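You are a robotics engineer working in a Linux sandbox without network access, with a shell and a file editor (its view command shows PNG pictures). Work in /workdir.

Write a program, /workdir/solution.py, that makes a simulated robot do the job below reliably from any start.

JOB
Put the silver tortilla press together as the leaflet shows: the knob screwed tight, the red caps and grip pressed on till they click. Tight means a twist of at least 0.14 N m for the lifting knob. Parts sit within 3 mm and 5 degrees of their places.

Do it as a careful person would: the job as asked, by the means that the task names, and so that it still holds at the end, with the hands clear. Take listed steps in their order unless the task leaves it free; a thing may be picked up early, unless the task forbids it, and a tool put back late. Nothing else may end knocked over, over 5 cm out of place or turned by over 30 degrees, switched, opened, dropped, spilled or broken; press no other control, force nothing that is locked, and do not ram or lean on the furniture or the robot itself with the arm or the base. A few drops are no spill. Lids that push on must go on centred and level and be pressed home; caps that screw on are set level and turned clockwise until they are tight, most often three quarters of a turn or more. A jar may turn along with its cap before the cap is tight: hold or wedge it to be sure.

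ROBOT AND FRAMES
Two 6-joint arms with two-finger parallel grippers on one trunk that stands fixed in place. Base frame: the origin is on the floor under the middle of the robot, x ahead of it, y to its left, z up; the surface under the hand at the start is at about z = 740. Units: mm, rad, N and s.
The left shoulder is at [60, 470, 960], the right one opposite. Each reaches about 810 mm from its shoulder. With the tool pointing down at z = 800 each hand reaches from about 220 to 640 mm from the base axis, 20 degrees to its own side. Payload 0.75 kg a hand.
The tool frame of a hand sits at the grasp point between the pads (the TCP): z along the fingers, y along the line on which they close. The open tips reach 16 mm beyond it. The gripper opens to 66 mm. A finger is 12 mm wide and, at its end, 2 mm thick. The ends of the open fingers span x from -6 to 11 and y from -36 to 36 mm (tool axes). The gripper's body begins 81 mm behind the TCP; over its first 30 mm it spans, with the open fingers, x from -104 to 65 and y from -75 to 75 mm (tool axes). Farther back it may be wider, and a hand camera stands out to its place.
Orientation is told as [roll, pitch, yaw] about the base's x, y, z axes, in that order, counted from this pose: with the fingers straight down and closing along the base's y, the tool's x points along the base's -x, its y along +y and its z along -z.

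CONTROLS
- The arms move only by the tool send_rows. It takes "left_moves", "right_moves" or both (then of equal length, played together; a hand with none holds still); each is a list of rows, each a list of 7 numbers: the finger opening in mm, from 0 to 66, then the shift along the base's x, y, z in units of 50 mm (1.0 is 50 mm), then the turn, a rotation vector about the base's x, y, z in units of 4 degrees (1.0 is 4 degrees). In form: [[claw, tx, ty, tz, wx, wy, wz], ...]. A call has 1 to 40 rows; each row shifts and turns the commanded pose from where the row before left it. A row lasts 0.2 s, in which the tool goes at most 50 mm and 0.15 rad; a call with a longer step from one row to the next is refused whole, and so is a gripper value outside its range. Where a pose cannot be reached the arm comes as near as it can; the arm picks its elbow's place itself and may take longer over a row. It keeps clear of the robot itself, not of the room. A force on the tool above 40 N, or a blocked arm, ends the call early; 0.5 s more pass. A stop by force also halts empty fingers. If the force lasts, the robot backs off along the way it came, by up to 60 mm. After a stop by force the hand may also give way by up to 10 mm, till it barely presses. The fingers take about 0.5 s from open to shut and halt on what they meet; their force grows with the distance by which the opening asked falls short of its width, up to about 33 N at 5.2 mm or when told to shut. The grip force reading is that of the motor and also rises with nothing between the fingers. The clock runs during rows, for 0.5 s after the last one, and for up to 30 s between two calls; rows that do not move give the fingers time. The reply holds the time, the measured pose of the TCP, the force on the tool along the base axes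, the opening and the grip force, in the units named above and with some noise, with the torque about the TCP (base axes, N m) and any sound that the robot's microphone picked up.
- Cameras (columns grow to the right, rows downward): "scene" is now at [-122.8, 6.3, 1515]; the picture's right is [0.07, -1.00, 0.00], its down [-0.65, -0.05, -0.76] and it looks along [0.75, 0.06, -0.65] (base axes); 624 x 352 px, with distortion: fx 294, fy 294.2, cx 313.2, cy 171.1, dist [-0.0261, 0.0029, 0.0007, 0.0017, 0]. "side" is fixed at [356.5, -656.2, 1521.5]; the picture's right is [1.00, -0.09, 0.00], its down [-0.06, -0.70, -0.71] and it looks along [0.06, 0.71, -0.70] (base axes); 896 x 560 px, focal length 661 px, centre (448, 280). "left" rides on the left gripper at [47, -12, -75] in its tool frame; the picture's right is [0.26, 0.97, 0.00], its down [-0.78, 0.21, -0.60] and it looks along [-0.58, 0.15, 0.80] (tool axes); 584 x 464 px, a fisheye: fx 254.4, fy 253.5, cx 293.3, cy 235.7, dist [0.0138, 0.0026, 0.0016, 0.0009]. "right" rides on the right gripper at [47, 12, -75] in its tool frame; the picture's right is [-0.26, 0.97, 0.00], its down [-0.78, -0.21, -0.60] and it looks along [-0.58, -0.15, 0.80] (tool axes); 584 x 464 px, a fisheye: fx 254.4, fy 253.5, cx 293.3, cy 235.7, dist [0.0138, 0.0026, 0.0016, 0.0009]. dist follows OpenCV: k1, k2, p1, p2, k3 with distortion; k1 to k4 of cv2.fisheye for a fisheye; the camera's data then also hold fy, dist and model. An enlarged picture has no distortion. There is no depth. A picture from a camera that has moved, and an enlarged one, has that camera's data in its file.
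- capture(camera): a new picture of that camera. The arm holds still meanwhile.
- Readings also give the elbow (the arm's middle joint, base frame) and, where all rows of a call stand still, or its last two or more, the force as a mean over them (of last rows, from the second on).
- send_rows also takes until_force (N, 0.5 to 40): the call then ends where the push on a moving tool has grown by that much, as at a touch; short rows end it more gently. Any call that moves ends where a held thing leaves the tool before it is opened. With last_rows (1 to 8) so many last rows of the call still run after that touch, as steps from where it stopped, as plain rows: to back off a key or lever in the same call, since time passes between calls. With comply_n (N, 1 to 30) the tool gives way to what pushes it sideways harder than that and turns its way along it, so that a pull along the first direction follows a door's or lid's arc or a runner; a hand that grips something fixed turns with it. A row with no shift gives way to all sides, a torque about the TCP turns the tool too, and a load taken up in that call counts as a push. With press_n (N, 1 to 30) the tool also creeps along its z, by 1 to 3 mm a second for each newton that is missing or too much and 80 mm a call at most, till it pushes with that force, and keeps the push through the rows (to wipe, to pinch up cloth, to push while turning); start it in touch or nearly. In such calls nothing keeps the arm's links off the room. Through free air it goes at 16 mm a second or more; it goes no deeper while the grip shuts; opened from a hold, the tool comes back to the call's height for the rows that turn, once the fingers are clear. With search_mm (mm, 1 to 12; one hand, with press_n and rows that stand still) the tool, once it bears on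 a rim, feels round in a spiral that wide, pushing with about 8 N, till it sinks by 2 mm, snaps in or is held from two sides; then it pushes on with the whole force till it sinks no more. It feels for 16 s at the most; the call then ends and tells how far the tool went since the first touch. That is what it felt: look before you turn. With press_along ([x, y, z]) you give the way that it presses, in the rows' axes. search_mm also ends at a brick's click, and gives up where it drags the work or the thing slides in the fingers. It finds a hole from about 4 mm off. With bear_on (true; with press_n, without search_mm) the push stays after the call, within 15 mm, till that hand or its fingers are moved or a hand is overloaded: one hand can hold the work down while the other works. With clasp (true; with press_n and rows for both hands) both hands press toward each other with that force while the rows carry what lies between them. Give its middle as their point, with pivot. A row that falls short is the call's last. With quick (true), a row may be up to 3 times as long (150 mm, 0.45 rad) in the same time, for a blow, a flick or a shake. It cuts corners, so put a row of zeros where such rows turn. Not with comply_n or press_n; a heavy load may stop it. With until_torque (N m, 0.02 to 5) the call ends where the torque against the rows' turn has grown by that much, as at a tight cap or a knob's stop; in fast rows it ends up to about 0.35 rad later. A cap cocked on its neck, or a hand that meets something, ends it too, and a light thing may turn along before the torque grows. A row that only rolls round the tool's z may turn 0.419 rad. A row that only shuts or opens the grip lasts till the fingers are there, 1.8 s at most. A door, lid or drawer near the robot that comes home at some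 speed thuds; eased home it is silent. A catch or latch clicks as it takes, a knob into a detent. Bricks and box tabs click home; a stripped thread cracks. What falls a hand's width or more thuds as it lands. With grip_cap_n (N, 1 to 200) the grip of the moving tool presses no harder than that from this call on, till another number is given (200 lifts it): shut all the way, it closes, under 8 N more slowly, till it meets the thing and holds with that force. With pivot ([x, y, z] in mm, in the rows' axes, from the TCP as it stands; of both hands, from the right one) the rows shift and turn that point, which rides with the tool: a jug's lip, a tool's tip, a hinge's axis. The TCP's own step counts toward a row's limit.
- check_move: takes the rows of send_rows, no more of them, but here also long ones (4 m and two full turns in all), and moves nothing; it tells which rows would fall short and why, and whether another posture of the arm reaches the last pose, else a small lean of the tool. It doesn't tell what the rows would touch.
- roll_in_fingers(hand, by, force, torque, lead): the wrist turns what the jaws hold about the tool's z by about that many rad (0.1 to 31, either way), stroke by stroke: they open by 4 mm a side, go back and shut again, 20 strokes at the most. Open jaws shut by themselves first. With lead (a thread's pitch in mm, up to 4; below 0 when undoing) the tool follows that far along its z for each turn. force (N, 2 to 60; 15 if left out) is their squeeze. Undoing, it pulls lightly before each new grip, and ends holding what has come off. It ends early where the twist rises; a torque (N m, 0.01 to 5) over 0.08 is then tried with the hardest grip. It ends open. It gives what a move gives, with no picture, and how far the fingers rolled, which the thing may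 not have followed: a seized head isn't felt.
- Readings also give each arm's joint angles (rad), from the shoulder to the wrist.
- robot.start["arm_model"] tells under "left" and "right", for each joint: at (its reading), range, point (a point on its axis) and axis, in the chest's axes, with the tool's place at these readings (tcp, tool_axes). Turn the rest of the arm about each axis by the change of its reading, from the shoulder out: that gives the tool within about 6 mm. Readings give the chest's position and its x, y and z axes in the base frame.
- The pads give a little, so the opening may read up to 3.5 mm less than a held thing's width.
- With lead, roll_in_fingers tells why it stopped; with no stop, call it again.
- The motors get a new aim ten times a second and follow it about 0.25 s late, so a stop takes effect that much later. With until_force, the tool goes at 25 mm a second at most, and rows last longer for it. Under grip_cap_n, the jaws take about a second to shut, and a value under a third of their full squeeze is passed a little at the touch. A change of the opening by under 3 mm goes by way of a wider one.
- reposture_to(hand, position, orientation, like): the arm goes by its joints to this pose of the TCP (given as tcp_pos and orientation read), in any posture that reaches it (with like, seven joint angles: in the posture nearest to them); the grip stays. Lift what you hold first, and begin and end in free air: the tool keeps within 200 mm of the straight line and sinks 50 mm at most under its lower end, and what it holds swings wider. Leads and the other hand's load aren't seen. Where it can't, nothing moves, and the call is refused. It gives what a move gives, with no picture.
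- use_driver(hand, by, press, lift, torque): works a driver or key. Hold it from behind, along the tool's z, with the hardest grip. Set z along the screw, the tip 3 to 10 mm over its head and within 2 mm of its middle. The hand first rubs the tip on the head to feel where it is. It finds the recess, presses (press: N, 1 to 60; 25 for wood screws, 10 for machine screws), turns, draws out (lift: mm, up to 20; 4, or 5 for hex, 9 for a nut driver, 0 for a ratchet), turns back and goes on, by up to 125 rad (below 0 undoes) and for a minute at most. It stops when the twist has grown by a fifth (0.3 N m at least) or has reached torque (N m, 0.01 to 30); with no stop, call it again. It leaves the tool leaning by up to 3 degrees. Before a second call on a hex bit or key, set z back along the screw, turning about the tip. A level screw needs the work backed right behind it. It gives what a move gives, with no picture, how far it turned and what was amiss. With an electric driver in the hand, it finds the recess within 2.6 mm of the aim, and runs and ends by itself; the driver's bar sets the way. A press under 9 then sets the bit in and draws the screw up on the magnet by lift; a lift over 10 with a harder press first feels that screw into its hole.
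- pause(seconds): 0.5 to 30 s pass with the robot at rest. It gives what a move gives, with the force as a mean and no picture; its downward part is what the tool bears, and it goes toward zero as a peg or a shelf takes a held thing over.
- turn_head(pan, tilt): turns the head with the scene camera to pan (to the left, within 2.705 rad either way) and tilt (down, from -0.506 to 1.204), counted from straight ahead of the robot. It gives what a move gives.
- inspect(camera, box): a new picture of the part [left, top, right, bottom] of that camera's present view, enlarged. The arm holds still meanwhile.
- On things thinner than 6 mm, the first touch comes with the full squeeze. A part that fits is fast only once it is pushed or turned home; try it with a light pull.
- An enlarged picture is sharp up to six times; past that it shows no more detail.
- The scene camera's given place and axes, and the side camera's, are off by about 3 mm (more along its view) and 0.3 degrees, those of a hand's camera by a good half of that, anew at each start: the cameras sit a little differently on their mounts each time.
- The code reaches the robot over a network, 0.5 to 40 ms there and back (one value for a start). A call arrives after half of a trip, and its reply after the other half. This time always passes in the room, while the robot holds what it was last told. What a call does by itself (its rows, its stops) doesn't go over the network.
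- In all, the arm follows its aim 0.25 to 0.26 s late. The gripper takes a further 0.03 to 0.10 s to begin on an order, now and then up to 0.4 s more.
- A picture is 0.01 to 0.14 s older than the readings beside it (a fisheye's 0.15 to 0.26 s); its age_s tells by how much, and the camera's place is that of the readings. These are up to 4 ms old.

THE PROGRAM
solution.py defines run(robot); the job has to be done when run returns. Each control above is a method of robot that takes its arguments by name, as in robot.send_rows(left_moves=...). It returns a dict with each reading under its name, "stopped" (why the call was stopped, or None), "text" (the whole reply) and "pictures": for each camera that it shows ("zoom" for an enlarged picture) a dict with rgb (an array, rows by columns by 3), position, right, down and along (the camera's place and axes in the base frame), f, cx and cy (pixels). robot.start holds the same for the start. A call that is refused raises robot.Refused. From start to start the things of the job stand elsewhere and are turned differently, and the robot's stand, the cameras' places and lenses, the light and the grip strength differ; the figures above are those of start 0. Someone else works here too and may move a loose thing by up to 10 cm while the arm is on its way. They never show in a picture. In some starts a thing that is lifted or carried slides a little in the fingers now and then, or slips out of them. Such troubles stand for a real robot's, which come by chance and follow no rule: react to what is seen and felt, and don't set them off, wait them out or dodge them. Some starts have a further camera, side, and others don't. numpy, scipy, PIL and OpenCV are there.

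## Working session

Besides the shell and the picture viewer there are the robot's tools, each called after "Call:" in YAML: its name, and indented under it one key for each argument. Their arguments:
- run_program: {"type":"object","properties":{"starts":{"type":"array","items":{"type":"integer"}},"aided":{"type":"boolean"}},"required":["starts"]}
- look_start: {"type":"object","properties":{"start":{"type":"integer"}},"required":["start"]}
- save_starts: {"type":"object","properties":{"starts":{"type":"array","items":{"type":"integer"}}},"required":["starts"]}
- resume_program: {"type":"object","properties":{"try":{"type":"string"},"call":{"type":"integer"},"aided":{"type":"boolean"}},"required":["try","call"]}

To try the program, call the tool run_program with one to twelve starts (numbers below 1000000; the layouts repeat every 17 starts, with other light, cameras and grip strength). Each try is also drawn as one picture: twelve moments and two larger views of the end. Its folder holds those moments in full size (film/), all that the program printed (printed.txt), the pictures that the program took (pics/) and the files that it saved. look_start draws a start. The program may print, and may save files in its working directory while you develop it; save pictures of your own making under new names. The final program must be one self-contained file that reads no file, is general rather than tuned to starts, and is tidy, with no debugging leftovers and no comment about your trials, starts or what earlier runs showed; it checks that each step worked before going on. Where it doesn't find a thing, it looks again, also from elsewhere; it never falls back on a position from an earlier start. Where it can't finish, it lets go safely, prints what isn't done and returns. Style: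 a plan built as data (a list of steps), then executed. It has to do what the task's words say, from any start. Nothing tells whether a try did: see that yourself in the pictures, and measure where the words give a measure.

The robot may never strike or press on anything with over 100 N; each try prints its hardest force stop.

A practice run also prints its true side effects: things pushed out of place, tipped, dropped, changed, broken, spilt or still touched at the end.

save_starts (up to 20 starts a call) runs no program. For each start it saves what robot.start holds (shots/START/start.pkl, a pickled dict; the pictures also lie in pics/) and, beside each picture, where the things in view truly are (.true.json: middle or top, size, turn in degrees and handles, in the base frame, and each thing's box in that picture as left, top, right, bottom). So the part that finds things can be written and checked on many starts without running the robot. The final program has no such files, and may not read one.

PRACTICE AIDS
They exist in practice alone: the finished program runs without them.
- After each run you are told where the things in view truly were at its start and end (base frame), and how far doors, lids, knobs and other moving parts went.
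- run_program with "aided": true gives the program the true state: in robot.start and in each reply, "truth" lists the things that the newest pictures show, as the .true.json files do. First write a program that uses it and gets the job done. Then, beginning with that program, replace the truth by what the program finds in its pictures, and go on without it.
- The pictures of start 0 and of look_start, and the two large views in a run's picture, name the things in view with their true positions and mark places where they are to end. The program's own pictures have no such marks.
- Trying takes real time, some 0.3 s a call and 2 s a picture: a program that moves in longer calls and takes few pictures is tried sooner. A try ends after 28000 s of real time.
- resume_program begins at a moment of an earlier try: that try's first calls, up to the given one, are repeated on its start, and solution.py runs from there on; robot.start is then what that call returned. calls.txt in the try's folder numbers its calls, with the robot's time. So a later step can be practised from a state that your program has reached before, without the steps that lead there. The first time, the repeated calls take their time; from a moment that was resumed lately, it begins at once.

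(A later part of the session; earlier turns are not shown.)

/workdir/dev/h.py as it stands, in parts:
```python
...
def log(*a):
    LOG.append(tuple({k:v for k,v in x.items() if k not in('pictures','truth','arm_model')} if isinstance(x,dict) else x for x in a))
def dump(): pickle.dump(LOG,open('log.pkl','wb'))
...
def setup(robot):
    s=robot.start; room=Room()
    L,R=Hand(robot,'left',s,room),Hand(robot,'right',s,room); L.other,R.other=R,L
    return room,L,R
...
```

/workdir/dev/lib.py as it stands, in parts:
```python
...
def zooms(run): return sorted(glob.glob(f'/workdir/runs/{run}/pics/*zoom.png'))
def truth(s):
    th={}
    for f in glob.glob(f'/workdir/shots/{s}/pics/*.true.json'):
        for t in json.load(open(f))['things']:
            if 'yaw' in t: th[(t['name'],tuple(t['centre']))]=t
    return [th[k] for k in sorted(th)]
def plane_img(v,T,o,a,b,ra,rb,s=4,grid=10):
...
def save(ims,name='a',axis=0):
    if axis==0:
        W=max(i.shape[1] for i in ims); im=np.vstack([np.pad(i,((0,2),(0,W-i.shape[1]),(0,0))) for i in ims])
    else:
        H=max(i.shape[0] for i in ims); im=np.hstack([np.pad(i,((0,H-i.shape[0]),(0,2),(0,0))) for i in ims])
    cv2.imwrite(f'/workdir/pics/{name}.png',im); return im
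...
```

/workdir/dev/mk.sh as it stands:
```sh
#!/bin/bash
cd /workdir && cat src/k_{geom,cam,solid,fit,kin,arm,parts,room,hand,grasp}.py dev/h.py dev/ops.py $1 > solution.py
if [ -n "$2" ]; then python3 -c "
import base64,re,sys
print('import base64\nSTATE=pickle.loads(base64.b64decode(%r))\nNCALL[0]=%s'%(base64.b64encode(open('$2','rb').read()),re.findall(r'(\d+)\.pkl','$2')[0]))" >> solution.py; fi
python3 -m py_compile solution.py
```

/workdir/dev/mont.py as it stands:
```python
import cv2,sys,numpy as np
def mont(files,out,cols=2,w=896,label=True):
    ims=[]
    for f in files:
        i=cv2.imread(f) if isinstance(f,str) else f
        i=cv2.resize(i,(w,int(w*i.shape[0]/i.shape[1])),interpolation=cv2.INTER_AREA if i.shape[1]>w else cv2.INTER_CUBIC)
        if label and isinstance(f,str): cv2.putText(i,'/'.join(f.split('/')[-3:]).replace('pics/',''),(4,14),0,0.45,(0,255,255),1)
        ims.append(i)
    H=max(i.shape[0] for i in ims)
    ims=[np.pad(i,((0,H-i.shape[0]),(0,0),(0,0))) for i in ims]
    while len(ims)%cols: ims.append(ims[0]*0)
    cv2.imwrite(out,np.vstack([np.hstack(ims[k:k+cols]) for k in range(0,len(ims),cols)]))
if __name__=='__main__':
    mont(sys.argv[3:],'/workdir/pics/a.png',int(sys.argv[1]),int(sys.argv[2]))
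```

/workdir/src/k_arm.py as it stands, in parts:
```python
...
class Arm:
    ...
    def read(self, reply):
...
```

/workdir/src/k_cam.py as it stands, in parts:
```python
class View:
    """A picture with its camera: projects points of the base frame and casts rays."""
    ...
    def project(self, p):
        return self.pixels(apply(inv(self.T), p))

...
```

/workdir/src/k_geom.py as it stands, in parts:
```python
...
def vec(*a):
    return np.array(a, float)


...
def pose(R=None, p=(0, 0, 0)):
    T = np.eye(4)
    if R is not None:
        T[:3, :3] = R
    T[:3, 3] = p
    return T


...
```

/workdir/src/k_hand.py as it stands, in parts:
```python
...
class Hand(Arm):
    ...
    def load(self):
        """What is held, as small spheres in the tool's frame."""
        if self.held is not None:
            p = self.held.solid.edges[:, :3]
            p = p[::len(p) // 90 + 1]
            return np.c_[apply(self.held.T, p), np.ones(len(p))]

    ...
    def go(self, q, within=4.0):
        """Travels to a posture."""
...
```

View /workdir/pics/a.png

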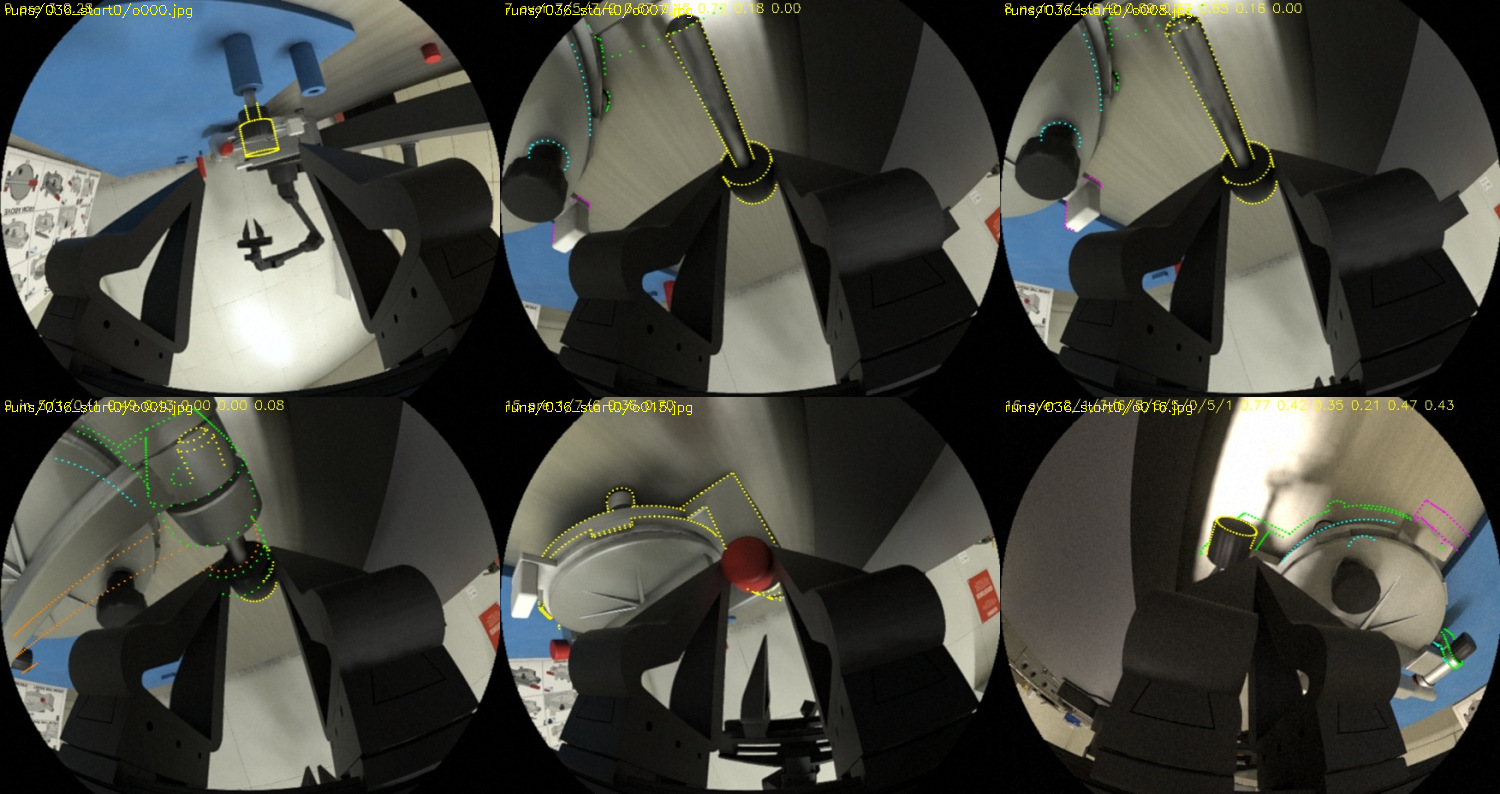

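```bash
cd /workdir
cat > /tmp/a.py <<'EOF'
import pickle,sys,glob,numpy as np
np.set_printoptions(precision=2,suppress=True,linewidth=200)
for r in sorted(glob.glob('/workdir/runs/01[2-9]*')):
    try: L=pickle.load(open(r+'/log.pkl','rb'))
    except Exception as e: print(r,e); continue
    print(r)
    for x in L:
        d=next((y for y in x if isinstance(y,dict) and 'clock' in y),None)
        if d and x[0]=='send' and x[1]=='right' and 5<d['right_gripper_width']<13:
            p=np.array(d['right_tcp_pos']); print('  t%.0f n%d'%(d['clock'],x[2]),p.round(),'r%.0f'%np.hypot(p[0]-60,p[1]+470),np.array(d['right_orientation']),np.delete(d['right_joint angles'],2)[[1,2,4]],d['right_contact_force'],(d['stopped'] or '')[:50])
EOF
python3 /tmp/a.py | cut -c1-190 | head -70
```

```text
/workdir/runs/012_start0
/workdir/runs/013_start0
/workdir/runs/014_start0
/workdir/runs/015_start0
  t87 n1 [ 572. -100.  784.] r632 [ 0.04 -0.59  0.06] [0.92 1.17 0.62] [-3.3, 0.1, 0.6] 
  t88 n5 [ 565. -107.  786.] r622 [ 0.   -0.54  0.08] [0.9  1.16 0.7 ] [5.1, 4.0, -12.5] 
  t89 n1 [ 565. -108.  786.] r622 [-0.   -0.54  0.08] [0.9  1.16 0.7 ] [-0.8, 0.6, -4.5] stopped in row 1 (right hand): the arm was blocked
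  t90 n2 [ 564. -106.  786.] r622 [-0.01 -0.54  0.08] [0.9  1.16 0.7 ] [10.4, 8.3, -12.1] 
  t91 n1 [ 566. -107.  787.] r623 [ 0.   -0.54  0.08] [0.9  1.15 0.7 ] [1.2, 0.4, -3.8] stopped in row 1 (right hand): the arm was blocked
  t98 n13 [511. -96. 785.] r586 [-0.11 -0.49  0.03] [0.88 1.19 0.88] [1.2, 2.1, -1.8] stopped in row 5 (right hand): the arm was blocked
/workdir/runs/016_start0
/workdir/runs/017_start0
  t88 n3 [ 577. -100.  788.] r635 [ 0.04 -0.6   0.07] [0.91 1.16 0.62] [-1.8, -1.6, -8.4] 
  t89 n3 [ 578. -100.  789.] r637 [ 0.04 -0.61  0.07] [0.91 1.16 0.62] [3.9, 4.9, -8.7] 
  t90 n3 [581. -99. 793.] r639 [ 0.05 -0.62  0.07] [0.91 1.15 0.61] [6.2, 6.0, -9.7] 
  t91 n3 [582. -98. 794.] r640 [ 0.04 -0.63  0.07] [0.91 1.15 0.61] [4.8, 5.1, -10.5] 
  t92 n3 [583. -97. 797.] r642 [ 0.04 -0.63  0.08] [0.91 1.15 0.61] [2.0, 1.4, -12.4] 
  t93 n3 [585. -97. 799.] r644 [ 0.04 -0.64  0.08] [0.91 1.14 0.61] [8.1, 7.6, -12.4] 
  t94 n3 [587. -96. 802.] r646 [ 0.04 -0.65  0.08] [0.91 1.14 0.61] [4.4, 2.7, -13.0] 
  t96 n3 [586. -95. 802.] r646 [ 0.05 -0.65  0.08] [0.91 1.14 0.61] [8.5, 8.8, -15.0] 
  t96 n3 [587. -96. 803.] r646 [ 0.05 -0.65  0.07] [0.91 1.14 0.61] [1.8, 1.2, -4.4] stopped in row 3 (right hand): the arm was blocked
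/workdir/runs/018_start0
  t88 n4 [ 548. -115.  784.] r603 [ 0.03 -0.6   0.09] [0.82 1.36 0.55] [7.8, 6.3, -0.2] 
  t89 n1 [ 547. -116.  784.] r602 [ 0.03 -0.6   0.09] [0.82 1.36 0.54] [7.6, 4.4, -0.2] 
  t90 n3 [ 546. -116.  785.] r602 [ 0.04 -0.59  0.07] [0.82 1.36 0.55] [6.0, 5.6, -4.8] 
  t91 n3 [ 546. -115.  785.] r602 [ 0.04 -0.6   0.06] [0.81 1.36 0.54] [9.5, 7.4, -5.5] 
  t92 n3 [ 545. -115.  785.] r601 [ 0.04 -0.59  0.07] [0.81 1.36 0.55] [8.2, 5.8, -9.7] 
  t93 n4 [ 545. -115.  785.] r601 [ 0.05 -0.6   0.06] [0.81 1.37 0.54] [-1.4, 0.5, -0.9] 
  t94 n3 [ 544. -115.  783.] r601 [ 0.04 -0.59  0.08] [0.82 1.37 0.54] [-5.3, -2.9, 5.3] 
  t96 n4 [ 514. -127.  783.] r568 [ 0.03 -0.6   0.08] [0.73 1.54 0.49] [6.7, 5.3, -4.4] 
  t96 n1 [ 513. -128.  783.] r568 [ 0.03 -0.6   0.08] [0.73 1.55 0.49] [5.8, 2.3, -5.1] 
  t98 n3 [ 511. -127.  785.] r567 [ 0.04 -0.59  0.06] [0.73 1.55 0.49] [5.6, 5.0, -9.7] 
  t99 n3 [ 513. -124.  799.] r570 [ 0.06 -0.61  0.04] [0.7  1.55 0.5 ] [1.5, 1.1, -9.3] 
  t100 n3 [ 515. -121.  810.] r573 [ 0.07 -0.63  0.04] [0.68 1.55 0.5 ] [1.5, 0.8, -9.3] 
  t101 n4 [ 510. -126.  787.] r567 [ 0.04 -0.6   0.06] [0.72 1.55 0.5 ] [0.9, -0.5, -4.7] 
  t102 n3 [ 509. -126.  783.] r566 [ 0.03 -0.59  0.07] [0.73 1.55 0.5 ] [0.8, 1.3, 4.1] 
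  t104 n4 [ 478. -138.  783.] r534 [ 0.03 -0.59  0.07] [0.66 1.7  0.47] [6.8, 6.6, -7.3] 
  t104 n1 [ 477. -138.  783.] r533 [ 0.03 -0.59  0.07] [0.66 1.7  0.47] [4.4, 3.2, -5.8] 
  t105 n3 [ 477. -136.  787.] r534 [ 0.04 -0.59  0.06] [0.65 1.7  0.46] [4.3, 3.5, -10.4] 
  t106 n3 [ 480. -132.  803.] r539 [ 0.07 -0.62  0.04] [0.62 1.7  0.46] [3.1, 4.6, -9.5] 
  t108 n3 [ 482. -129.  815.] r542 [ 0.09 -0.64  0.04] [0.6  1.7  0.46] [2.6, 3.1, -10.1] 
  t109 n4 [ 475. -136.  786.] r533 [ 0.04 -0.6   0.06] [0.65 1.71 0.46] [0.1, 0.9, -4.3] 
  t110 n3 [ 474. -136.  783.] r532 [ 0.04 -0.6   0.07] [0.65 1.71 0.46] [1.3, 2.8, 0.8] 
  t111 n4 [ 441. -139.  783.] r505 [ 0.04 -0.6   0.08] [0.6  1.83 0.45] [5.2, 7.3, -8.3] 
  t112 n1 [ 439. -139.  783.] r504 [ 0.04 -0.59  0.08] [0.6  1.83 0.45] [3.3, 6.5, -8.2] 
  t113 n3 [ 442. -139.  790.] r505 [ 0.06 -0.6   0.05] [0.58 1.83 0.45] [2.2, 5.1, -11.1] 
  t114 n3 [ 446. -139.  804.] r509 [ 0.07 -0.62  0.04] [0.55 1.83 0.46] [2.4, 3.0, -9.5] 
  t115 n3 [ 448. -136.  816.] r512 [ 0.09 -0.63  0.03] [0.53 1.83 0.46] [2.0, 2.5, -10.5] 
  t117 n4 [ 442. -139.  792.] r505 [ 0.05 -0.61  0.05] [0.58 1.83 0.45] [-0.6, 3.3, -2.6] 
  t118 n3 [ 438. -139.  784.] r502 [ 0.04 -0.59  0.07] [0.59 1.84 0.45] [-0.9, 3.8, -2.6] 
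/workdir/runs/019_start0
  t110 n1 [574. -96. 788.] r635 [ 0.01 -0.56 -0.  ] [0.96 1.05 0.77] [-6.1, -4.7, 1.5] 
  t112 n9 [ 475. -108.  787.] r550 [ 0.01 -0.56 -0.02] [0.72 1.53 0.65] [6.2, 5.4, -6.6] 
  t115 n9 [ 473. -105.  877.] r551 [-0.02 -0.55  0.  ] [0.57 1.46 0.84] [0.4, 0.0, -9.1] 
  t115 n1 [ 476. -108.  889.] r552 [ 0.   -0.56 -0.01] [0.54 1.47 0.84] [5.8, 7.0, -8.3] 
  t122 n8 [336.  25. 880.] r567 [-0.   -0.68  0.01] [0.7  1.26 1.08] [-2.4, -6.6, -5.4] 
  t123 n1 [340.  31. 877.] r574 [-0.   -0.67  0.03] [0.73 1.22 1.08] [-1.9, -7.4, -6.2] 
  t125 n5 [343.  23. 839.] r569 [-0.02 -0.64  0.06] [0.76 1.28 1.  ] [-0.8, 0.5, -2.4] 
  t126 n1 [346.  24. 834.] r571 [-0.04 -0.64  0.08] [0.78 1.27 0.99] [-4.0, -7.1, -2.9] 
  t126 n1 [346.  25. 834.] r572 [-0.03 -0.64  0.07] [0.78 1.27 0.99] [-1.2, 0.5, -6.8] 
  t127 n1 [345.  26. 835.] r572 [-0.02 -0.64  0.07] [0.78 1.27 0.99] [0.8, 3.9, -8.0] 
```

```bash
cd /workdir
python3 - <<'EOF'
import glob,cv2,json
for f in sorted(glob.glob('/workdir/runs/00*/pics/*zoom.png'))[:40:8]:
    d=json.load(open(f.replace('.png','.json'))); print(f,cv2.imread(f).shape,{k:d[k] for k in d if k in('f','cx','cy','box','camera')})
for s in (3,13,5,2):
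    for t in json.load(open(f'/workdir/shots/{s}/pics/000_scene.true.json'))['things']:
        if t.get('tilt',0)>3: print(s,t)
EOF
cat > dev/e30.py <<'EOF'
def main(robot):
    room,L,R=setup(robot)
    for h in (L,R): h.go(h.home,15)
    r=robot.turn_head(pan=0.15,tilt=0.93)
    r=robot.capture(camera='scene'); v=View(r['pictures']['scene'])
    pickle.dump(r['truth'],open('truth.pkl','wb'))
    for x in (330,630):
        for y in (-270,110,490):
            uv=v.project([(x+a,y+b,z) for a in(-190,190) for b in(-230,230) for z in(740,)])
            box=np.r_[np.maximum(uv.min(0),0),np.minimum(uv.max(0),(v.width,v.height))].astype(int).tolist()
            robot.inspect(camera='scene',box=box)
EOF
dev/mk.sh dev/e30.py
```

```text
/workdir/runs/002_start0/pics/001_zoom.png (350, 624, 3) {'f': 1139.1, 'cx': 324.8, 'cy': 335.1}
/workdir/runs/002_start0/pics/009_zoom.png (560, 896, 3) {'f': 4110.1, 'cx': -217.8, 'cy': 1088.9}
/workdir/runs/003_start0/pics/005_zoom.png (584, 584, 3) {'f': 311.9, 'cx': 668.7, 'cy': -85.0}
/workdir/runs/004_start1/pics/010_zoom.png (560, 896, 3) {'f': 4491.7, 'cx': 955.7, 'cy': -358.4}
/workdir/runs/004_start11/pics/008_zoom.png (560, 896, 3) {'f': 4684.3, 'cx': 224.0, 'cy': -1149.9}
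3 {'name': 'press lever', 'centre': [550.0, 336.0, 770.0], 'size': [16.0, 22.0, 211.0], 'yaw': -179.0, 'tilt': 90, 'foot_top_z': [759.0, 781.0], 'box': [205, 156, 265, 164]}
3 {'name': 'pivot pin', 'centre': [507.0, -280.0, 792.0], 'size': [22.0, 22.0, 80.0], 'yaw': -89.0, 'tilt': 180, 'foot_top_z': [752.0, 832.0], 'box': [415, 164, 423, 175]}
3 {'name': 'pivot pin', 'centre': [567.0, -279.0, 792.0], 'size': [22.0, 22.0, 80.0], 'yaw': -89.0, 'tilt': 180, 'foot_top_z': [752.0, 832.0], 'box': [411, 151, 420, 162]}
3 {'name': 'pin cap', 'centre': [640.0, -340.0, 751.0], 'size': [22.0, 22.0, 18.0], 'yaw': -16.0, 'tilt': 86, 'foot_top_z': [736.0, 766.0], 'box': [421, 153, 427, 159]}
13 {'name': 'press lever', 'centre': [500.0, 539.0, 770.0], 'size': [16.0, 22.0, 211.0], 'yaw': 180.0, 'tilt': 90, 'foot_top_z': [759.0, 781.0], 'box': [149, 175, 208, 185]}
13 {'name': 'pivot pin', 'centre': [449.0, -77.0, 792.0], 'size': [22.0, 22.0, 80.0], 'yaw': -90.0, 'tilt': 180, 'foot_top_z': [752.0, 832.0], 'box': [353, 188, 360, 200]}
13 {'name': 'pivot pin', 'centre': [509.0, -77.0, 792.0], 'size': [22.0, 22.0, 80.0], 'yaw': -90.0, 'tilt': 180, 'foot_top_z': [752.0, 832.0], 'box': [352, 175, 357, 185]}
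13 {'name': 'lifting knob', 'centre': [395.0, 275.0, 753.0], 'size': [30.0, 30.0, 27.0], 'yaw': -81.0, 'tilt': 69, 'foot_top_z': [730.0, 776.0], 'box': [239, 208, 250, 219]}
5 {'name': 'press lever', 'centre': [497.0, 376.0, 770.0], 'size': [16.0, 22.0, 211.0], 'yaw': -180.0, 'tilt': 90, 'foot_top_z': [759.0, 781.0], 'box': [140, 151, 209, 162]}
5 {'name': 'pivot pin', 'centre': [447.0, -240.0, 792.0], 'size': [22.0, 22.0, 80.0], 'yaw': -90.0, 'tilt': 180, 'foot_top_z': [752.0, 832.0], 'box': [372, 139, 380, 151]}
5 {'name': 'pivot pin', 'centre': [507.0, -240.0, 792.0], 'size': [22.0, 22.0, 80.0], 'yaw': -90.0, 'tilt': 180, 'foot_top_z': [752.0, 832.0], 'box': [368, 125, 376, 136]}
5 {'name': 'lever grip', 'centre': [367.0, 180.0, 752.0], 'size': [25.0, 25.0, 78.0], 'yaw': -92.0, 'tilt': 89, 'foot_top_z': [735.0, 769.0], 'box': [231, 176, 242, 202]}
2 {'name': 'press lever', 'centre': [497.0, 426.0, 770.0], 'size': [16.0, 22.0, 211.0], 'yaw': -180.0, 'tilt': 90, 'foot_top_z': [759.0, 781.0], 'box': [158, 170, 214, 179]}
2 {'name': 'pivot pin', 'centre': [447.0, -190.0, 792.0], 'size': [22.0, 22.0, 80.0], 'yaw': -90.0, 'tilt': 180, 'foot_top_z': [752.0, 832.0], 'box': [345, 159, 351, 168]}
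2 {'name': 'pivot pin', 'centre': [507.0, -190.0, 792.0], 'size': [22.0, 22.0, 80.0], 'yaw': -90.0, 'tilt': 180, 'foot_top_z': [752.0, 832.0], 'box': [341, 148, 347, 157]}
2 {'name': 'pin cap', 'centre': [447.0, -266.0, 749.0], 'size': [22.0, 22.0, 18.0], 'yaw': -147.0, 'tilt': 180, 'foot_top_z': [740.0, 758.0], 'box': [361, 170, 367, 177]}
```

Call:
run_program:
  starts: [19,20,21,25,26,30]
  aided: true

```text
start 19: the program ran to its end; ended at 6 s after 10 calls; force stops 0; side effects: none; picture: runs/037_start19/film.png
truly, at the start (base frame, mm): press base middle [572.0, 160.0, 798.0], turned -90.0 degrees; lower press plate middle [627.0, 462.0, 766.0], turned -81.0 degrees; upper press plate middle [639.0, -44.0, 772.0], turned -94.0 degrees; press lever middle [497.0, 426.0, 770.0], turned 180.0 degrees; pivot pin middle [447.0, -190.0, 792.0], turned -90.0 degrees; pivot pin middle [507.0, -190.0, 792.0], turned -90.0 degrees; pin cap middle [447.0, -266.0, 749.0], turned -148.0 degrees; pin cap middle [481.0, -24.0, 761.0], turned -51.0 degrees; lever grip middle [624.0, 295.0, 791.0], turned 78.0 degrees; lifting knob middle [347.0, 116.0, 753.0], turned -7.0 degrees; blue parts board middle [572.0, 160.0, 768.0], turned -90.0 degrees; red salsa jar middle [452.0, -335.0, 776.0], turned -100.0 degrees
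truly, at the end (base frame, mm): press base middle [572.0, 160.0, 798.0], turned -90.0 degrees; lower press plate middle [627.0, 462.0, 766.0], turned -81.0 degrees; upper press plate middle [639.0, -44.0, 772.0], turned -94.0 degrees; press lever middle [497.0, 426.0, 770.0], turned 180.0 degrees; pivot pin middle [447.0, -190.0, 792.0], turned -90.0 degrees; pivot pin middle [507.0, -190.0, 792.0], turned -90.0 degrees; pin cap middle [447.0, -266.0, 749.0], turned -148.0 degrees; pin cap middle [481.0, -24.0, 761.0], turned -51.0 degrees; lever grip middle [624.0, 295.0, 791.0], turned 78.0 degrees; lifting knob middle [347.0, 116.0, 753.0], turned -7.0 degrees; green salsa jar middle [472.0, -425.0, 776.0], turned -98.0 degrees; brown carton left wall middle [297.0, -615.0, 748.0], turned to 2.0 degrees (shut 90.0, open 0.0); brown carton left bottom flap middle [212.0, -615.0, 748.0], turned to 0.0 degrees (shut 90.0, open 0.0); red salsa jar middle [452.0, -335.0, 776.0], turned -100.0 degrees; brown carton left top flap middle [382.0, -615.0, 748.0], turned to 0.0 degrees (shut 90.0, open 0.0); masa flour box middle [492.0, -530.0, 777.0], turned -7.0 degrees
truly, parts that move: brown carton left wall turns from 90 (shut) to 0 (open) degrees: 2 at the start, 2 to 2 on the way, 2 at the end; brown carton left bottom flap turns from 90 (shut) to 0 (open) degrees: 0 at the start, 0 to 0 on the way, 0 at the end; brown carton left top flap turns from 90 (shut) to 0 (open) degrees: 0 at the start, 0 to 0 on the way, 0 at the end

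start 20: the program ran to its end; ended at 7 s after 10 calls; force stops 0; side effects: none; picture: runs/037_start20/film.png
truly, at the start (base frame, mm): press base middle [613.0, 98.0, 798.0], turned 91.0 degrees; lower press plate middle [685.0, 337.0, 766.0], turned -89.0 degrees; upper press plate middle [646.0, -143.0, 772.0], turned -89.0 degrees; press lever middle [550.0, 336.0, 770.0], turned -179.0 degrees; pivot pin middle [507.0, -280.0, 792.0], turned -89.0 degrees; pivot pin middle [567.0, -279.0, 792.0], turned -89.0 degrees; pin cap middle [411.0, -176.0, 749.0], turned 23.0 degrees; pin cap middle [640.0, -340.0, 751.0], turned -16.0 degrees; lever grip middle [433.0, 273.0, 779.0], turned -26.0 degrees; lifting knob middle [485.0, -225.0, 765.0], turned -76.0 degrees; blue parts board middle [628.0, 72.0, 768.0], turned -89.0 degrees; red salsa jar middle [502.0, -435.0, 776.0], turned -100.0 degrees
truly, at the end (base frame, mm): press base middle [613.0, 98.0, 798.0], turned 91.0 degrees; lower press plate middle [685.0, 337.0, 766.0], turned -89.0 degrees; upper press plate middle [646.0, -143.0, 772.0], turned -89.0 degrees; press lever middle [550.0, 336.0, 770.0], turned -179.0 degrees; pivot pin middle [507.0, -280.0, 792.0], turned -89.0 degrees; pivot pin middle [567.0, -279.0, 792.0], turned -89.0 degrees; pin cap middle [411.0, -176.0, 749.0], turned 23.0 degrees; pin cap middle [640.0, -340.0, 751.0], turned -16.0 degrees; lever grip middle [433.0, 273.0, 779.0], turned -26.0 degrees; lifting knob middle [485.0, -225.0, 765.0], turned -76.0 degrees; red salsa jar middle [502.0, -435.0, 776.0], turned -100.0 degrees; green salsa jar middle [522.0, -525.0, 776.0], turned -98.0 degrees; brown carton left bottom flap middle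 [262.0, -715.0, 748.0], turned to 0.0 degrees (shut 90.0, open 0.0); brown carton left wall middle [347.0, -715.0, 748.0], turned to 2.0 degrees (shut 90.0, open 0.0); masa flour box middle [542.0, -630.0, 777.0], turned -7.0 degrees; brown carton front bottom flap middle [258.0, -745.0, 742.0], turned to 0.0 degrees (shut 90.0, open 0.0)
truly, parts that move: brown carton left bottom flap turns from 90 (shut) to 0 (open) degrees: 0 at the start, 0 to 0 on the way, 0 at the end; brown carton left wall turns from 90 (shut) to 0 (open) degrees: 2 at the start, 2 to 2 on the way, 2 at the end; brown carton front bottom flap turns from 90 (shut) to 0 (open) degrees: 0 at the start, 0 to 0 on the way, 0 at the end

start 21: the program ran to its end; ended at 6 s after 10 calls; force stops 0; side effects: none; picture: runs/037_start21/film.png
truly, at the start (base frame, mm): press base middle [348.0, 203.0, 793.0], turned 160.0 degrees; lower press plate middle [644.0, 455.0, 766.0], turned -107.0 degrees; upper press plate middle [588.0, -105.0, 772.0], turned -90.0 degrees; press lever middle [497.0, 376.0, 770.0], turned 180.0 degrees; pivot pin middle [447.0, -240.0, 792.0], turned -90.0 degrees; pivot pin middle [507.0, -240.0, 792.0], turned -90.0 degrees; pin cap middle [494.0, -322.0, 749.0], turned -168.0 degrees; pin cap middle [459.0, -84.0, 761.0], turned -70.0 degrees; lever grip middle [420.0, 387.0, 791.0], turned -102.0 degrees; lifting knob middle [374.0, -251.0, 753.0], turned 172.0 degrees; red salsa jar middle [452.0, -385.0, 776.0], turned -100.0 degrees; green salsa jar middle [472.0, -475.0, 776.0], turned -98.0 degrees; blue parts board middle [572.0, 110.0, 768.0], turned -90.0 degrees
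truly, at the end (base frame, mm): press base middle [348.0, 203.0, 793.0], turned 160.0 degrees; lower press plate middle [644.0, 455.0, 766.0], turned -107.0 degrees; upper press plate middle [588.0, -105.0, 772.0], turned -90.0 degrees; press lever middle [497.0, 376.0, 770.0], turned 180.0 degrees; pivot pin middle [447.0, -240.0, 792.0], turned -90.0 degrees; pivot pin middle [507.0, -240.0, 792.0], turned -90.0 degrees; pin cap middle [494.0, -322.0, 749.0], turned -168.0 degrees; pin cap middle [459.0, -84.0, 761.0], turned -70.0 degrees; lever grip middle [420.0, 387.0, 791.0], turned -102.0 degrees; lifting knob middle [374.0, -251.0, 753.0], turned 172.0 degrees; red salsa jar middle [452.0, -385.0, 776.0], turned -100.0 degrees; green salsa jar middle [472.0, -475.0, 776.0], turned -98.0 degrees; brown carton left wall middle [297.0, -665.0, 748.0], turned to 2.0 degrees (shut 90.0, open 0.0); masa flour box middle [492.0, -580.0, 777.0], turned -7.0 degrees; brown carton left bottom flap middle [212.0, -665.0, 748.0], turned to 0.0 degrees (shut 90.0, open 0.0); brown carton left top flap middle [382.0, -665.0, 748.0], turned to 0.0 degrees (shut 90.0, open 0.0)
truly, parts that move: brown carton left wall turns from 90 (shut) to 0 (open) degrees: 2 at the start, 2 to 2 on the way, 2 at the end; brown carton left bottom flap turns from 90 (shut) to 0 (open) degrees: 0 at the start, 0 to 0 on the way, 0 at the end; brown carton left top flap turns from 90 (shut) to 0 (open) degrees: 0 at the start, 0 to 0 on the way, 0 at the end

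start 25: the program ran to its end; ended at 6 s after 10 calls; force stops 0; side effects: none; picture: runs/037_start25/film.png
truly, at the start (base frame, mm): press base middle [496.0, 255.0, 798.0], turned 88.0 degrees; lower press plate middle [632.0, 525.0, 766.0], turned -90.0 degrees; upper press plate middle [617.0, 25.0, 772.0], turned 178.0 degrees; press lever middle [497.0, 526.0, 770.0], turned -180.0 degrees; pivot pin middle [447.0, -90.0, 792.0], turned -90.0 degrees; pivot pin middle [507.0, -90.0, 792.0], turned -90.0 degrees; pin cap middle [422.0, -165.0, 749.0], turned -21.0 degrees; pin cap middle [371.0, 20.0, 749.0], turned -36.0 degrees; lever grip middle [367.0, 109.0, 752.0], turned 92.0 degrees; lifting knob middle [654.0, -163.0, 753.0], turned -45.0 degrees; red salsa jar middle [452.0, -235.0, 776.0], turned -100.0 degrees; blue parts board middle [572.0, 260.0, 768.0], turned -90.0 degrees; green salsa jar middle [472.0, -325.0, 776.0], turned -98.0 degrees
truly, at the end (base frame, mm): press base middle [496.0, 255.0, 798.0], turned 88.0 degrees; lower press plate middle [632.0, 525.0, 766.0], turned -90.0 degrees; upper press plate middle [617.0, 25.0, 772.0], turned 178.0 degrees; press lever middle [497.0, 526.0, 770.0], turned -180.0 degrees; pivot pin middle [447.0, -90.0, 792.0], turned -90.0 degrees; pivot pin middle [507.0, -90.0, 792.0], turned -90.0 degrees; pin cap middle [422.0, -165.0, 749.0], turned -21.0 degrees; pin cap middle [371.0, 20.0, 749.0], turned -36.0 degrees; lever grip middle [367.0, 109.0, 752.0], turned 92.0 degrees; lifting knob middle [654.0, -163.0, 753.0], turned -45.0 degrees; brown carton left wall middle [297.0, -515.0, 748.0], turned to 2.0 degrees (shut 90.0, open 0.0); brown carton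 left bottom flap middle [212.0, -515.0, 748.0], turned to 0.0 degrees (shut 90.0, open 0.0); brown carton middle [297.0, -545.0, 742.0], turned -90.0 degrees; brown carton front bottom flap middle [208.0, -545.0, 742.0], turned to 0.0 degrees (shut 90.0, open 0.0); brown carton left top flap middle [382.0, -515.0, 748.0], turned to 0.0 degrees (shut 90.0, open 0.0); brown carton front top flap middle [386.0, -545.0, 742.0], turned to 0.0 degrees (shut 90.0, open 0.0)
truly, parts that move: brown carton left wall turns from 90 (shut) to 0 (open) degrees: 2 at the start, 2 to 2 on the way, 2 at the end; brown carton left bottom flap turns from 90 (shut) to 0 (open) degrees: 0 at the start, 0 to 0 on the way, 0 at the end; brown carton left top flap turns from 90 (shut) to 0 (open) degrees: 0 at the start, 0 to 0 on the way, 0 at the end; brown carton front bottom flap turns from 90 (shut) to 0 (open) degrees: 0 at the start, 0 to 0 on the way, 0 at the end; brown carton front top flap turns from 90 (shut) to 0 (open) degrees: 0 at the start, 0 to 0 on the way, 0 at the end

start 26: the program ran to its end; ended at 7 s after 10 calls; force stops 0; side effects: none; picture: runs/037_start26/film.png
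truly, at the start (base frame, mm): press base middle [572.0, 210.0, 798.0], turned -90.0 degrees; lower press plate middle [647.0, 507.0, 766.0], turned 92.0 degrees; upper press plate middle [588.0, -5.0, 772.0], turned -90.0 degrees; press lever middle [497.0, 476.0, 770.0], turned -180.0 degrees; pivot pin middle [447.0, -140.0, 792.0], turned -90.0 degrees; pivot pin middle [507.0, -140.0, 792.0], turned -90.0 degrees; pin cap middle [394.0, -181.0, 749.0], turned 134.0 degrees; pin cap middle [375.0, -33.0, 749.0], turned 74.0 degrees; lever grip middle [366.0, 131.0, 779.0], turned -29.0 degrees; lifting knob middle [339.0, -127.0, 753.0], turned -104.0 degrees; red salsa jar middle [452.0, -285.0, 776.0], turned -100.0 degrees; blue parts board middle [572.0, 210.0, 768.0], turned -90.0 degrees; green salsa jar middle [472.0, -375.0, 776.0], turned -98.0 degrees
truly, at the end (base frame, mm): press base middle [572.0, 210.0, 798.0], turned -90.0 degrees; lower press plate middle [647.0, 507.0, 766.0], turned 92.0 degrees; upper press plate middle [588.0, -5.0, 772.0], turned -90.0 degrees; press lever middle [497.0, 476.0, 770.0], turned -180.0 degrees; pivot pin middle [447.0, -140.0, 792.0], turned -90.0 degrees; pivot pin middle [507.0, -140.0, 792.0], turned -90.0 degrees; pin cap middle [394.0, -181.0, 749.0], turned 134.0 degrees; pin cap middle [375.0, -33.0, 749.0], turned 74.0 degrees; lever grip middle [366.0, 131.0, 779.0], turned -29.0 degrees; lifting knob middle [339.0, -127.0, 753.0], turned -104.0 degrees; brown carton left wall middle [297.0, -565.0, 748.0], turned to 2.0 degrees (shut 90.0, open 0.0); brown carton left bottom flap middle [212.0, -565.0, 748.0], turned to 0.0 degrees (shut 90.0, open 0.0); brown carton middle [297.0, -595.0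, 742.0], turned -90.0 degrees; brown carton left top flap middle [382.0, -565.0, 748.0], turned to 0.0 degrees (shut 90.0, open 0.0); brown carton front bottom flap middle [208.0, -595.0, 742.0], turned to 0.0 degrees (shut 90.0, open 0.0); green salsa jar middle [472.0, -375.0, 776.0], turned -98.0 degrees
truly, parts that move: brown carton left wall turns from 90 (shut) to 0 (open) degrees: 2 at the start, 2 to 2 on the way, 2 at the end; brown carton left bottom flap turns from 90 (shut) to 0 (open) degrees: 0 at the start, 0 to 0 on the way, 0 at the end; brown carton left top flap turns from 90 (shut) to 0 (open) degrees: 0 at the start, 0 to 0 on the way, 0 at the end; brown carton front bottom flap turns from 90 (shut) to 0 (open) degrees: 0 at the start, 0 to 0 on the way, 0 at the end

start 30: the program ran to its end; ended at 6 s after 10 calls; force stops 0; side effects: none; picture: runs/037_start30/film.png
truly, at the start (base frame, mm): press base middle [574.0, 273.0, 798.0], turned -90.0 degrees; lower press plate middle [630.0, 525.0, 766.0], turned 93.0 degrees; upper press plate middle [590.0, 58.0, 772.0], turned -90.0 degrees; press lever middle [500.0, 539.0, 770.0], turned 180.0 degrees; pivot pin middle [449.0, -77.0, 792.0], turned -90.0 degrees; pivot pin middle [509.0, -77.0, 792.0], turned -90.0 degrees; pin cap middle [659.0, -174.0, 749.0], turned -132.0 degrees; pin cap middle [444.0, -152.0, 749.0], turned -39.0 degrees; lever grip middle [370.0, 72.0, 779.0], turned 91.0 degrees; lifting knob middle [395.0, 275.0, 753.0], turned -81.0 degrees; brown carton back top flap middle [386.0, -695.0, 751.0], turned to 0.0 degrees (shut 90.0, open 0.0); brown carton back wall middle [297.0, -695.0, 751.0], turned to 178.0 degrees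 (shut 90.0, open 0.0); brown carton back bottom flap middle [208.0, -695.0, 751.0], turned to 0.0 degrees (shut 90.0, open 0.0); brown carton front top flap middle [386.0, -545.0, 742.0], turned to 0.0 degrees (shut 90.0, open 0.0); red tape gun middle [515.0, -744.0, 769.0], turned -86.0 degrees; brown carton left top flap middle [382.0, -515.0, 748.0], turned to 0.0 degrees (shut 90.0, open 0.0)
truly, at the end (base frame, mm): press base middle [574.0, 273.0, 798.0], turned -90.0 degrees; lower press plate middle [630.0, 525.0, 766.0], turned 93.0 degrees; upper press plate middle [590.0, 58.0, 772.0], turned -90.0 degrees; press lever middle [500.0, 539.0, 770.0], turned 180.0 degrees; pivot pin middle [449.0, -77.0, 792.0], turned -90.0 degrees; pivot pin middle [509.0, -77.0, 792.0], turned -90.0 degrees; pin cap middle [659.0, -174.0, 749.0], turned -132.0 degrees; pin cap middle [444.0, -152.0, 749.0], turned -39.0 degrees; lever grip middle [370.0, 72.0, 779.0], turned 91.0 degrees; lifting knob middle [395.0, 275.0, 753.0], turned -81.0 degrees; brown carton left wall middle [297.0, -515.0, 748.0], turned to 2.0 degrees (shut 90.0, open 0.0); brown carton left bottom flap middle [212.0, -515.0, 748.0], turned to 0.0 degrees (shut 90.0, open 0.0); brown carton front bottom flap middle [208.0, -545.0, 742.0], turned to 0.0 degrees (shut 90.0, open 0.0); brown carton left top flap middle [382.0, -515.0, 748.0], turned to 0.0 degrees (shut 90.0, open 0.0); brown carton front top flap middle [386.0, -545.0, 742.0], turned to 0.0 degrees (shut 90.0, open 0.0); masa flour box middle [492.0, -430.0, 777.0], turned -7.0 degrees
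truly, parts that move: brown carton back top flap turns from 90 (shut) to 0 (open) degrees: 0 at the start, 0 to 0 on the way, 0 at the end; brown carton back wall turns from 90 (shut) to 0 (open) degrees: 178 at the start, 178 to 178 on the way, 178 at the end; brown carton back bottom flap turns from 90 (shut) to 0 (open) degrees: 0 at the start, 0 to 0 on the way, 0 at the end; brown carton front top flap turns from 90 (shut) to 0 (open) degrees: 0 at the start, 0 to 0 on the way, 0 at the end; brown carton left top flap turns from 90 (shut) to 0 (open) degrees: 0 at the start, 0 to 0 on the way, 0 at the end; brown carton left wall turns from 90 (shut) to 0 (open) degrees: 2 at the start, 2 to 2 on the way, 2 at the end; brown carton left bottom flap turns from 90 (shut) to 0 (open) degrees: 0 at the start, 0 to 0 on the way, 0 at the end; brown carton front bottom flap turns from 90 (shut) to 0 (open) degrees: 0 at the start, 0 to 0 on the way, 0 at the end
```

```bash
cd /workdir; ls runs/037_start25/pics | grep png; python3 dev/mont.py 2 624 runs/037_start25/pics/*scene.png runs/037_start20/pics/*scene.png; cp pics/a.png pics/b.png;  python3 dev/mont.py 3 500 runs/037_start25/pics/*zoom.png
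```

```text
000_left.png
000_right.png
000_scene.png
000_side.png
005_scene.png
006_zoom.png
007_zoom.png
008_zoom.png
009_zoom.png
010_zoom.png
011_zoom.png
```

View /workdir/pics/b.png

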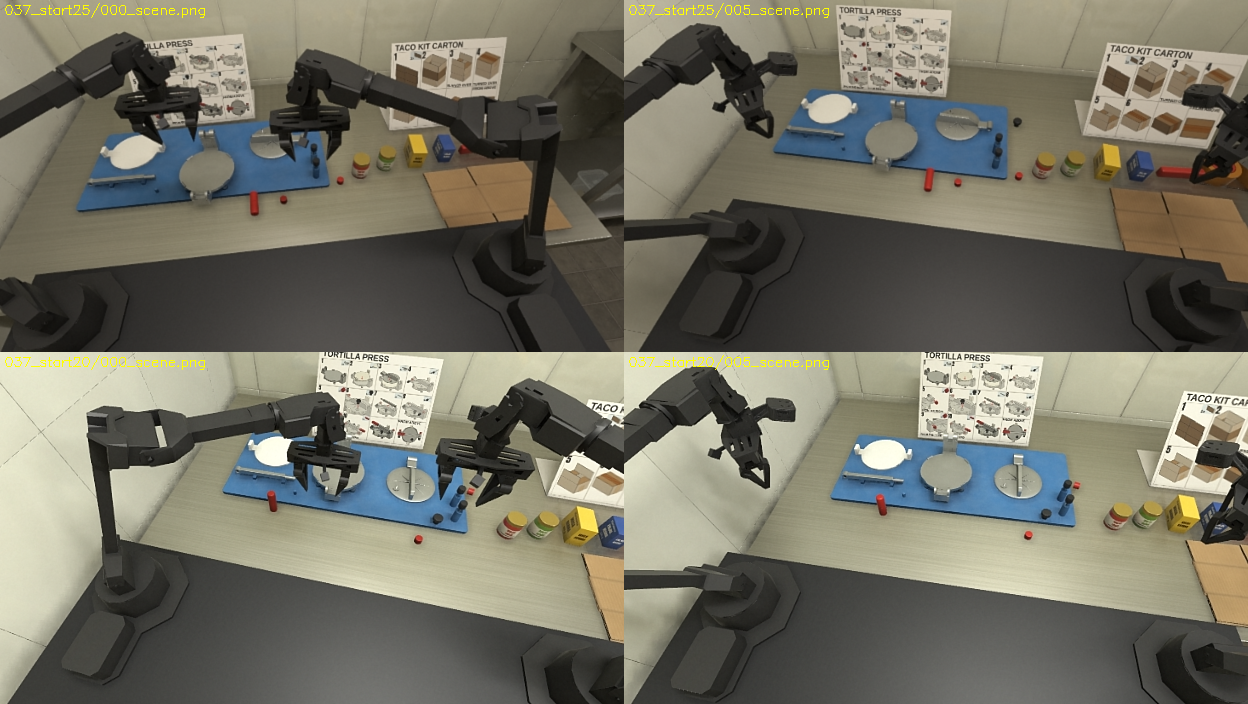

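View /workdir/pics/a.png

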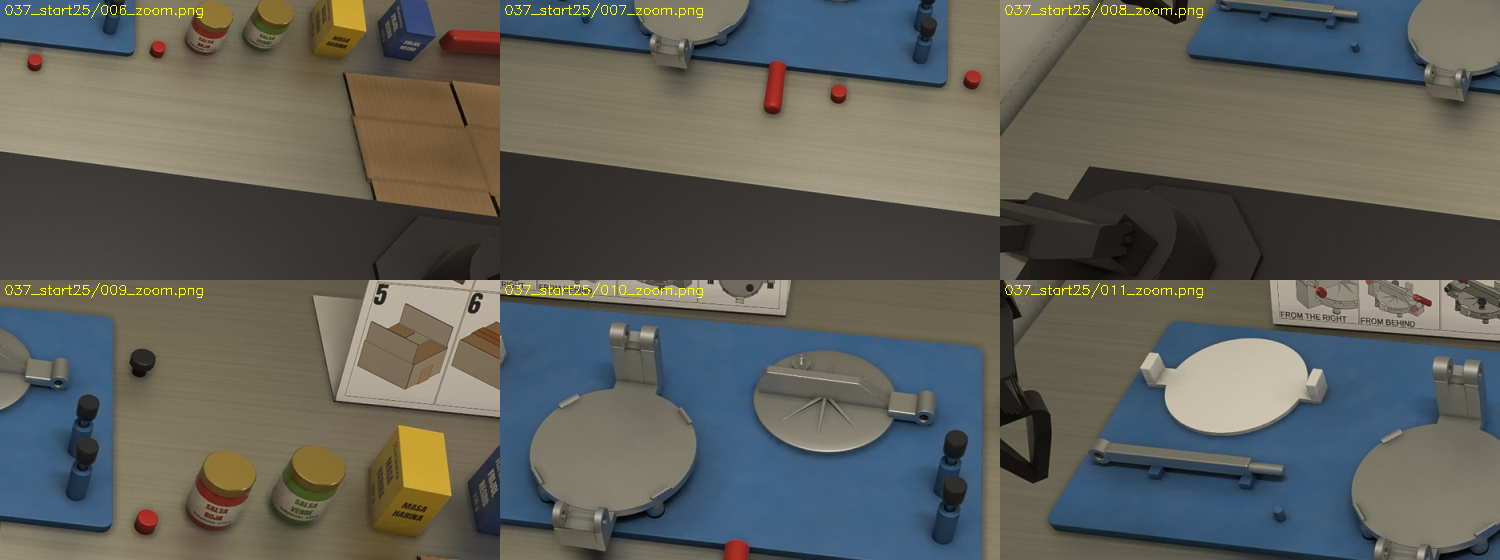

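```bash
cd /workdir; cat > dev/t3.py <<'EOF'
import os; os.environ['MODS']='k_geom k_cam k_solid k_fit k_parts'
exec(open('/workdir/dev/lib.py').read())
np.set_printoptions(precision=1,suppress=True,linewidth=200)
for s in range(17):
    T=truth(s); lv=next(t for t in T if t['name']=='press lever'); b=vec(lv['centre'][0]+75,lv['centre'][1]-266,0)
    print(s,b[:2],*[(t['name'][-4:],*(vec(*t['centre'])-b).astype(int).tolist(),t.get('tilt',0)) for t in T if t['name'] in('lever grip','pin cap','lifting knob')])
z=zooms('037_start25'); ims=[]
v=load(z[5]); B=pose(None,(572,260,0))
ims.append(plane_img(v,B,(0,0,752),-Y,X,(-390,-80),(-175,-20),3))
v=load(z[4]); ims.append(plane_img(v,B,(-125,0,0),-Y,Z,(300,400),(735,890),3))
save(ims,axis=1)
EOF
python3 dev/t3.py
```

```text
0 [572. 110.] ('grip', -142, 277, 791, 0) ('knob', 107, -401, 753, 0) (' cap', -216, -286, 749, 0) (' cap', -115, -263, 761, 0)
1 [572. 160.] ('grip', -202, 8, 779, 0) ('knob', -187, -118, 753, 0) (' cap', -187, -280, 749, 0) (' cap', -31, -430, 749, 0)
2 [572. 160.] ('grip', 52, 135, 791, 0) ('knob', -225, -44, 753, 0) (' cap', -125, -426, 749, 180) (' cap', -91, -184, 761, 0)
3 [625.  70.] ('grip', -192, 203, 779, 0) ('knob', -140, -295, 765, 0) (' cap', -214, -246, 749, 0) (' cap', 15, -410, 751, 86)
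4 [572. 110.] ('grip', -152, 277, 791, 0) ('knob', -198, -361, 753, 0) (' cap', -113, -194, 761, 0) (' cap', -78, -432, 749, 0)
5 [572. 110.] ('grip', -205, 70, 752, 89) ('knob', -23, -423, 753, 0) (' cap', -228, -241, 749, 0) (' cap', -78, -414, 749, 0)
6 [575.  63.] ('grip', -124, 193, 791, 0) ('knob', -173, -191, 765, 0) (' cap', -112, -405, 749, 0) (' cap', -32, -428, 749, 0)
7 [572. 260.] ('grip', 150, 29, 791, 0) ('knob', -193, -290, 753, 0) (' cap', -141, -434, 749, 0) (' cap', 122, -80, 761, 0)
8 [572. 260.] ('grip', -205, -151, 752, 89) ('knob', 82, -423, 753, 0) (' cap', -201, -240, 749, 0) (' cap', -150, -425, 749, 0)
9 [572. 210.] ('grip', -206, -79, 779, 0) ('knob', -233, -337, 753, 180) (' cap', -197, -243, 749, 0) (' cap', -178, -391, 749, 0)
10 [572. 160.] ('grip', -197, 214, 779, 0) ('knob', -95, -135, 765, 0) (' cap', -209, -245, 749, 0) (' cap', 9, -405, 749, 0)
11 [572. 160.] ('grip', -205, -105, 779, 0) ('knob', -145, -64, 765, 0) (' cap', -145, -241, 761, 0) (' cap', 3, -422, 749, 180)
12 [572. 110.] ('grip', -196, 209, 779, 0) ('knob', -158, -277, 765, 0) (' cap', 132, -409, 749, 0) (' cap', 178, -372, 749, 0)
13 [575. 273.] ('grip', -205, -201, 779, 0) ('knob', -180, 2, 753, 69) (' cap', -131, -425, 749, 0) (' cap', 84, -447, 749, 0)
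14 [572.  71.] ('grip', -156, 279, 791, 0) ('knob', 120, -400, 753, 0) (' cap', -148, -128, 761, 0) (' cap', -138, -178, 761, 0)
15 [572. 160.] ('grip', -194, 100, 779, 0) ('knob', -212, -307, 753, 0) (' cap', -149, -245, 761, 0) (' cap', 151, -361, 761, 0)
16 [622. 160.] ('grip', -79, 116, 791, 0) ('knob', -221, -100, 753, 0) (' cap', -222, -308, 749, 0) (' cap', -101, -407, 749, 0)
```

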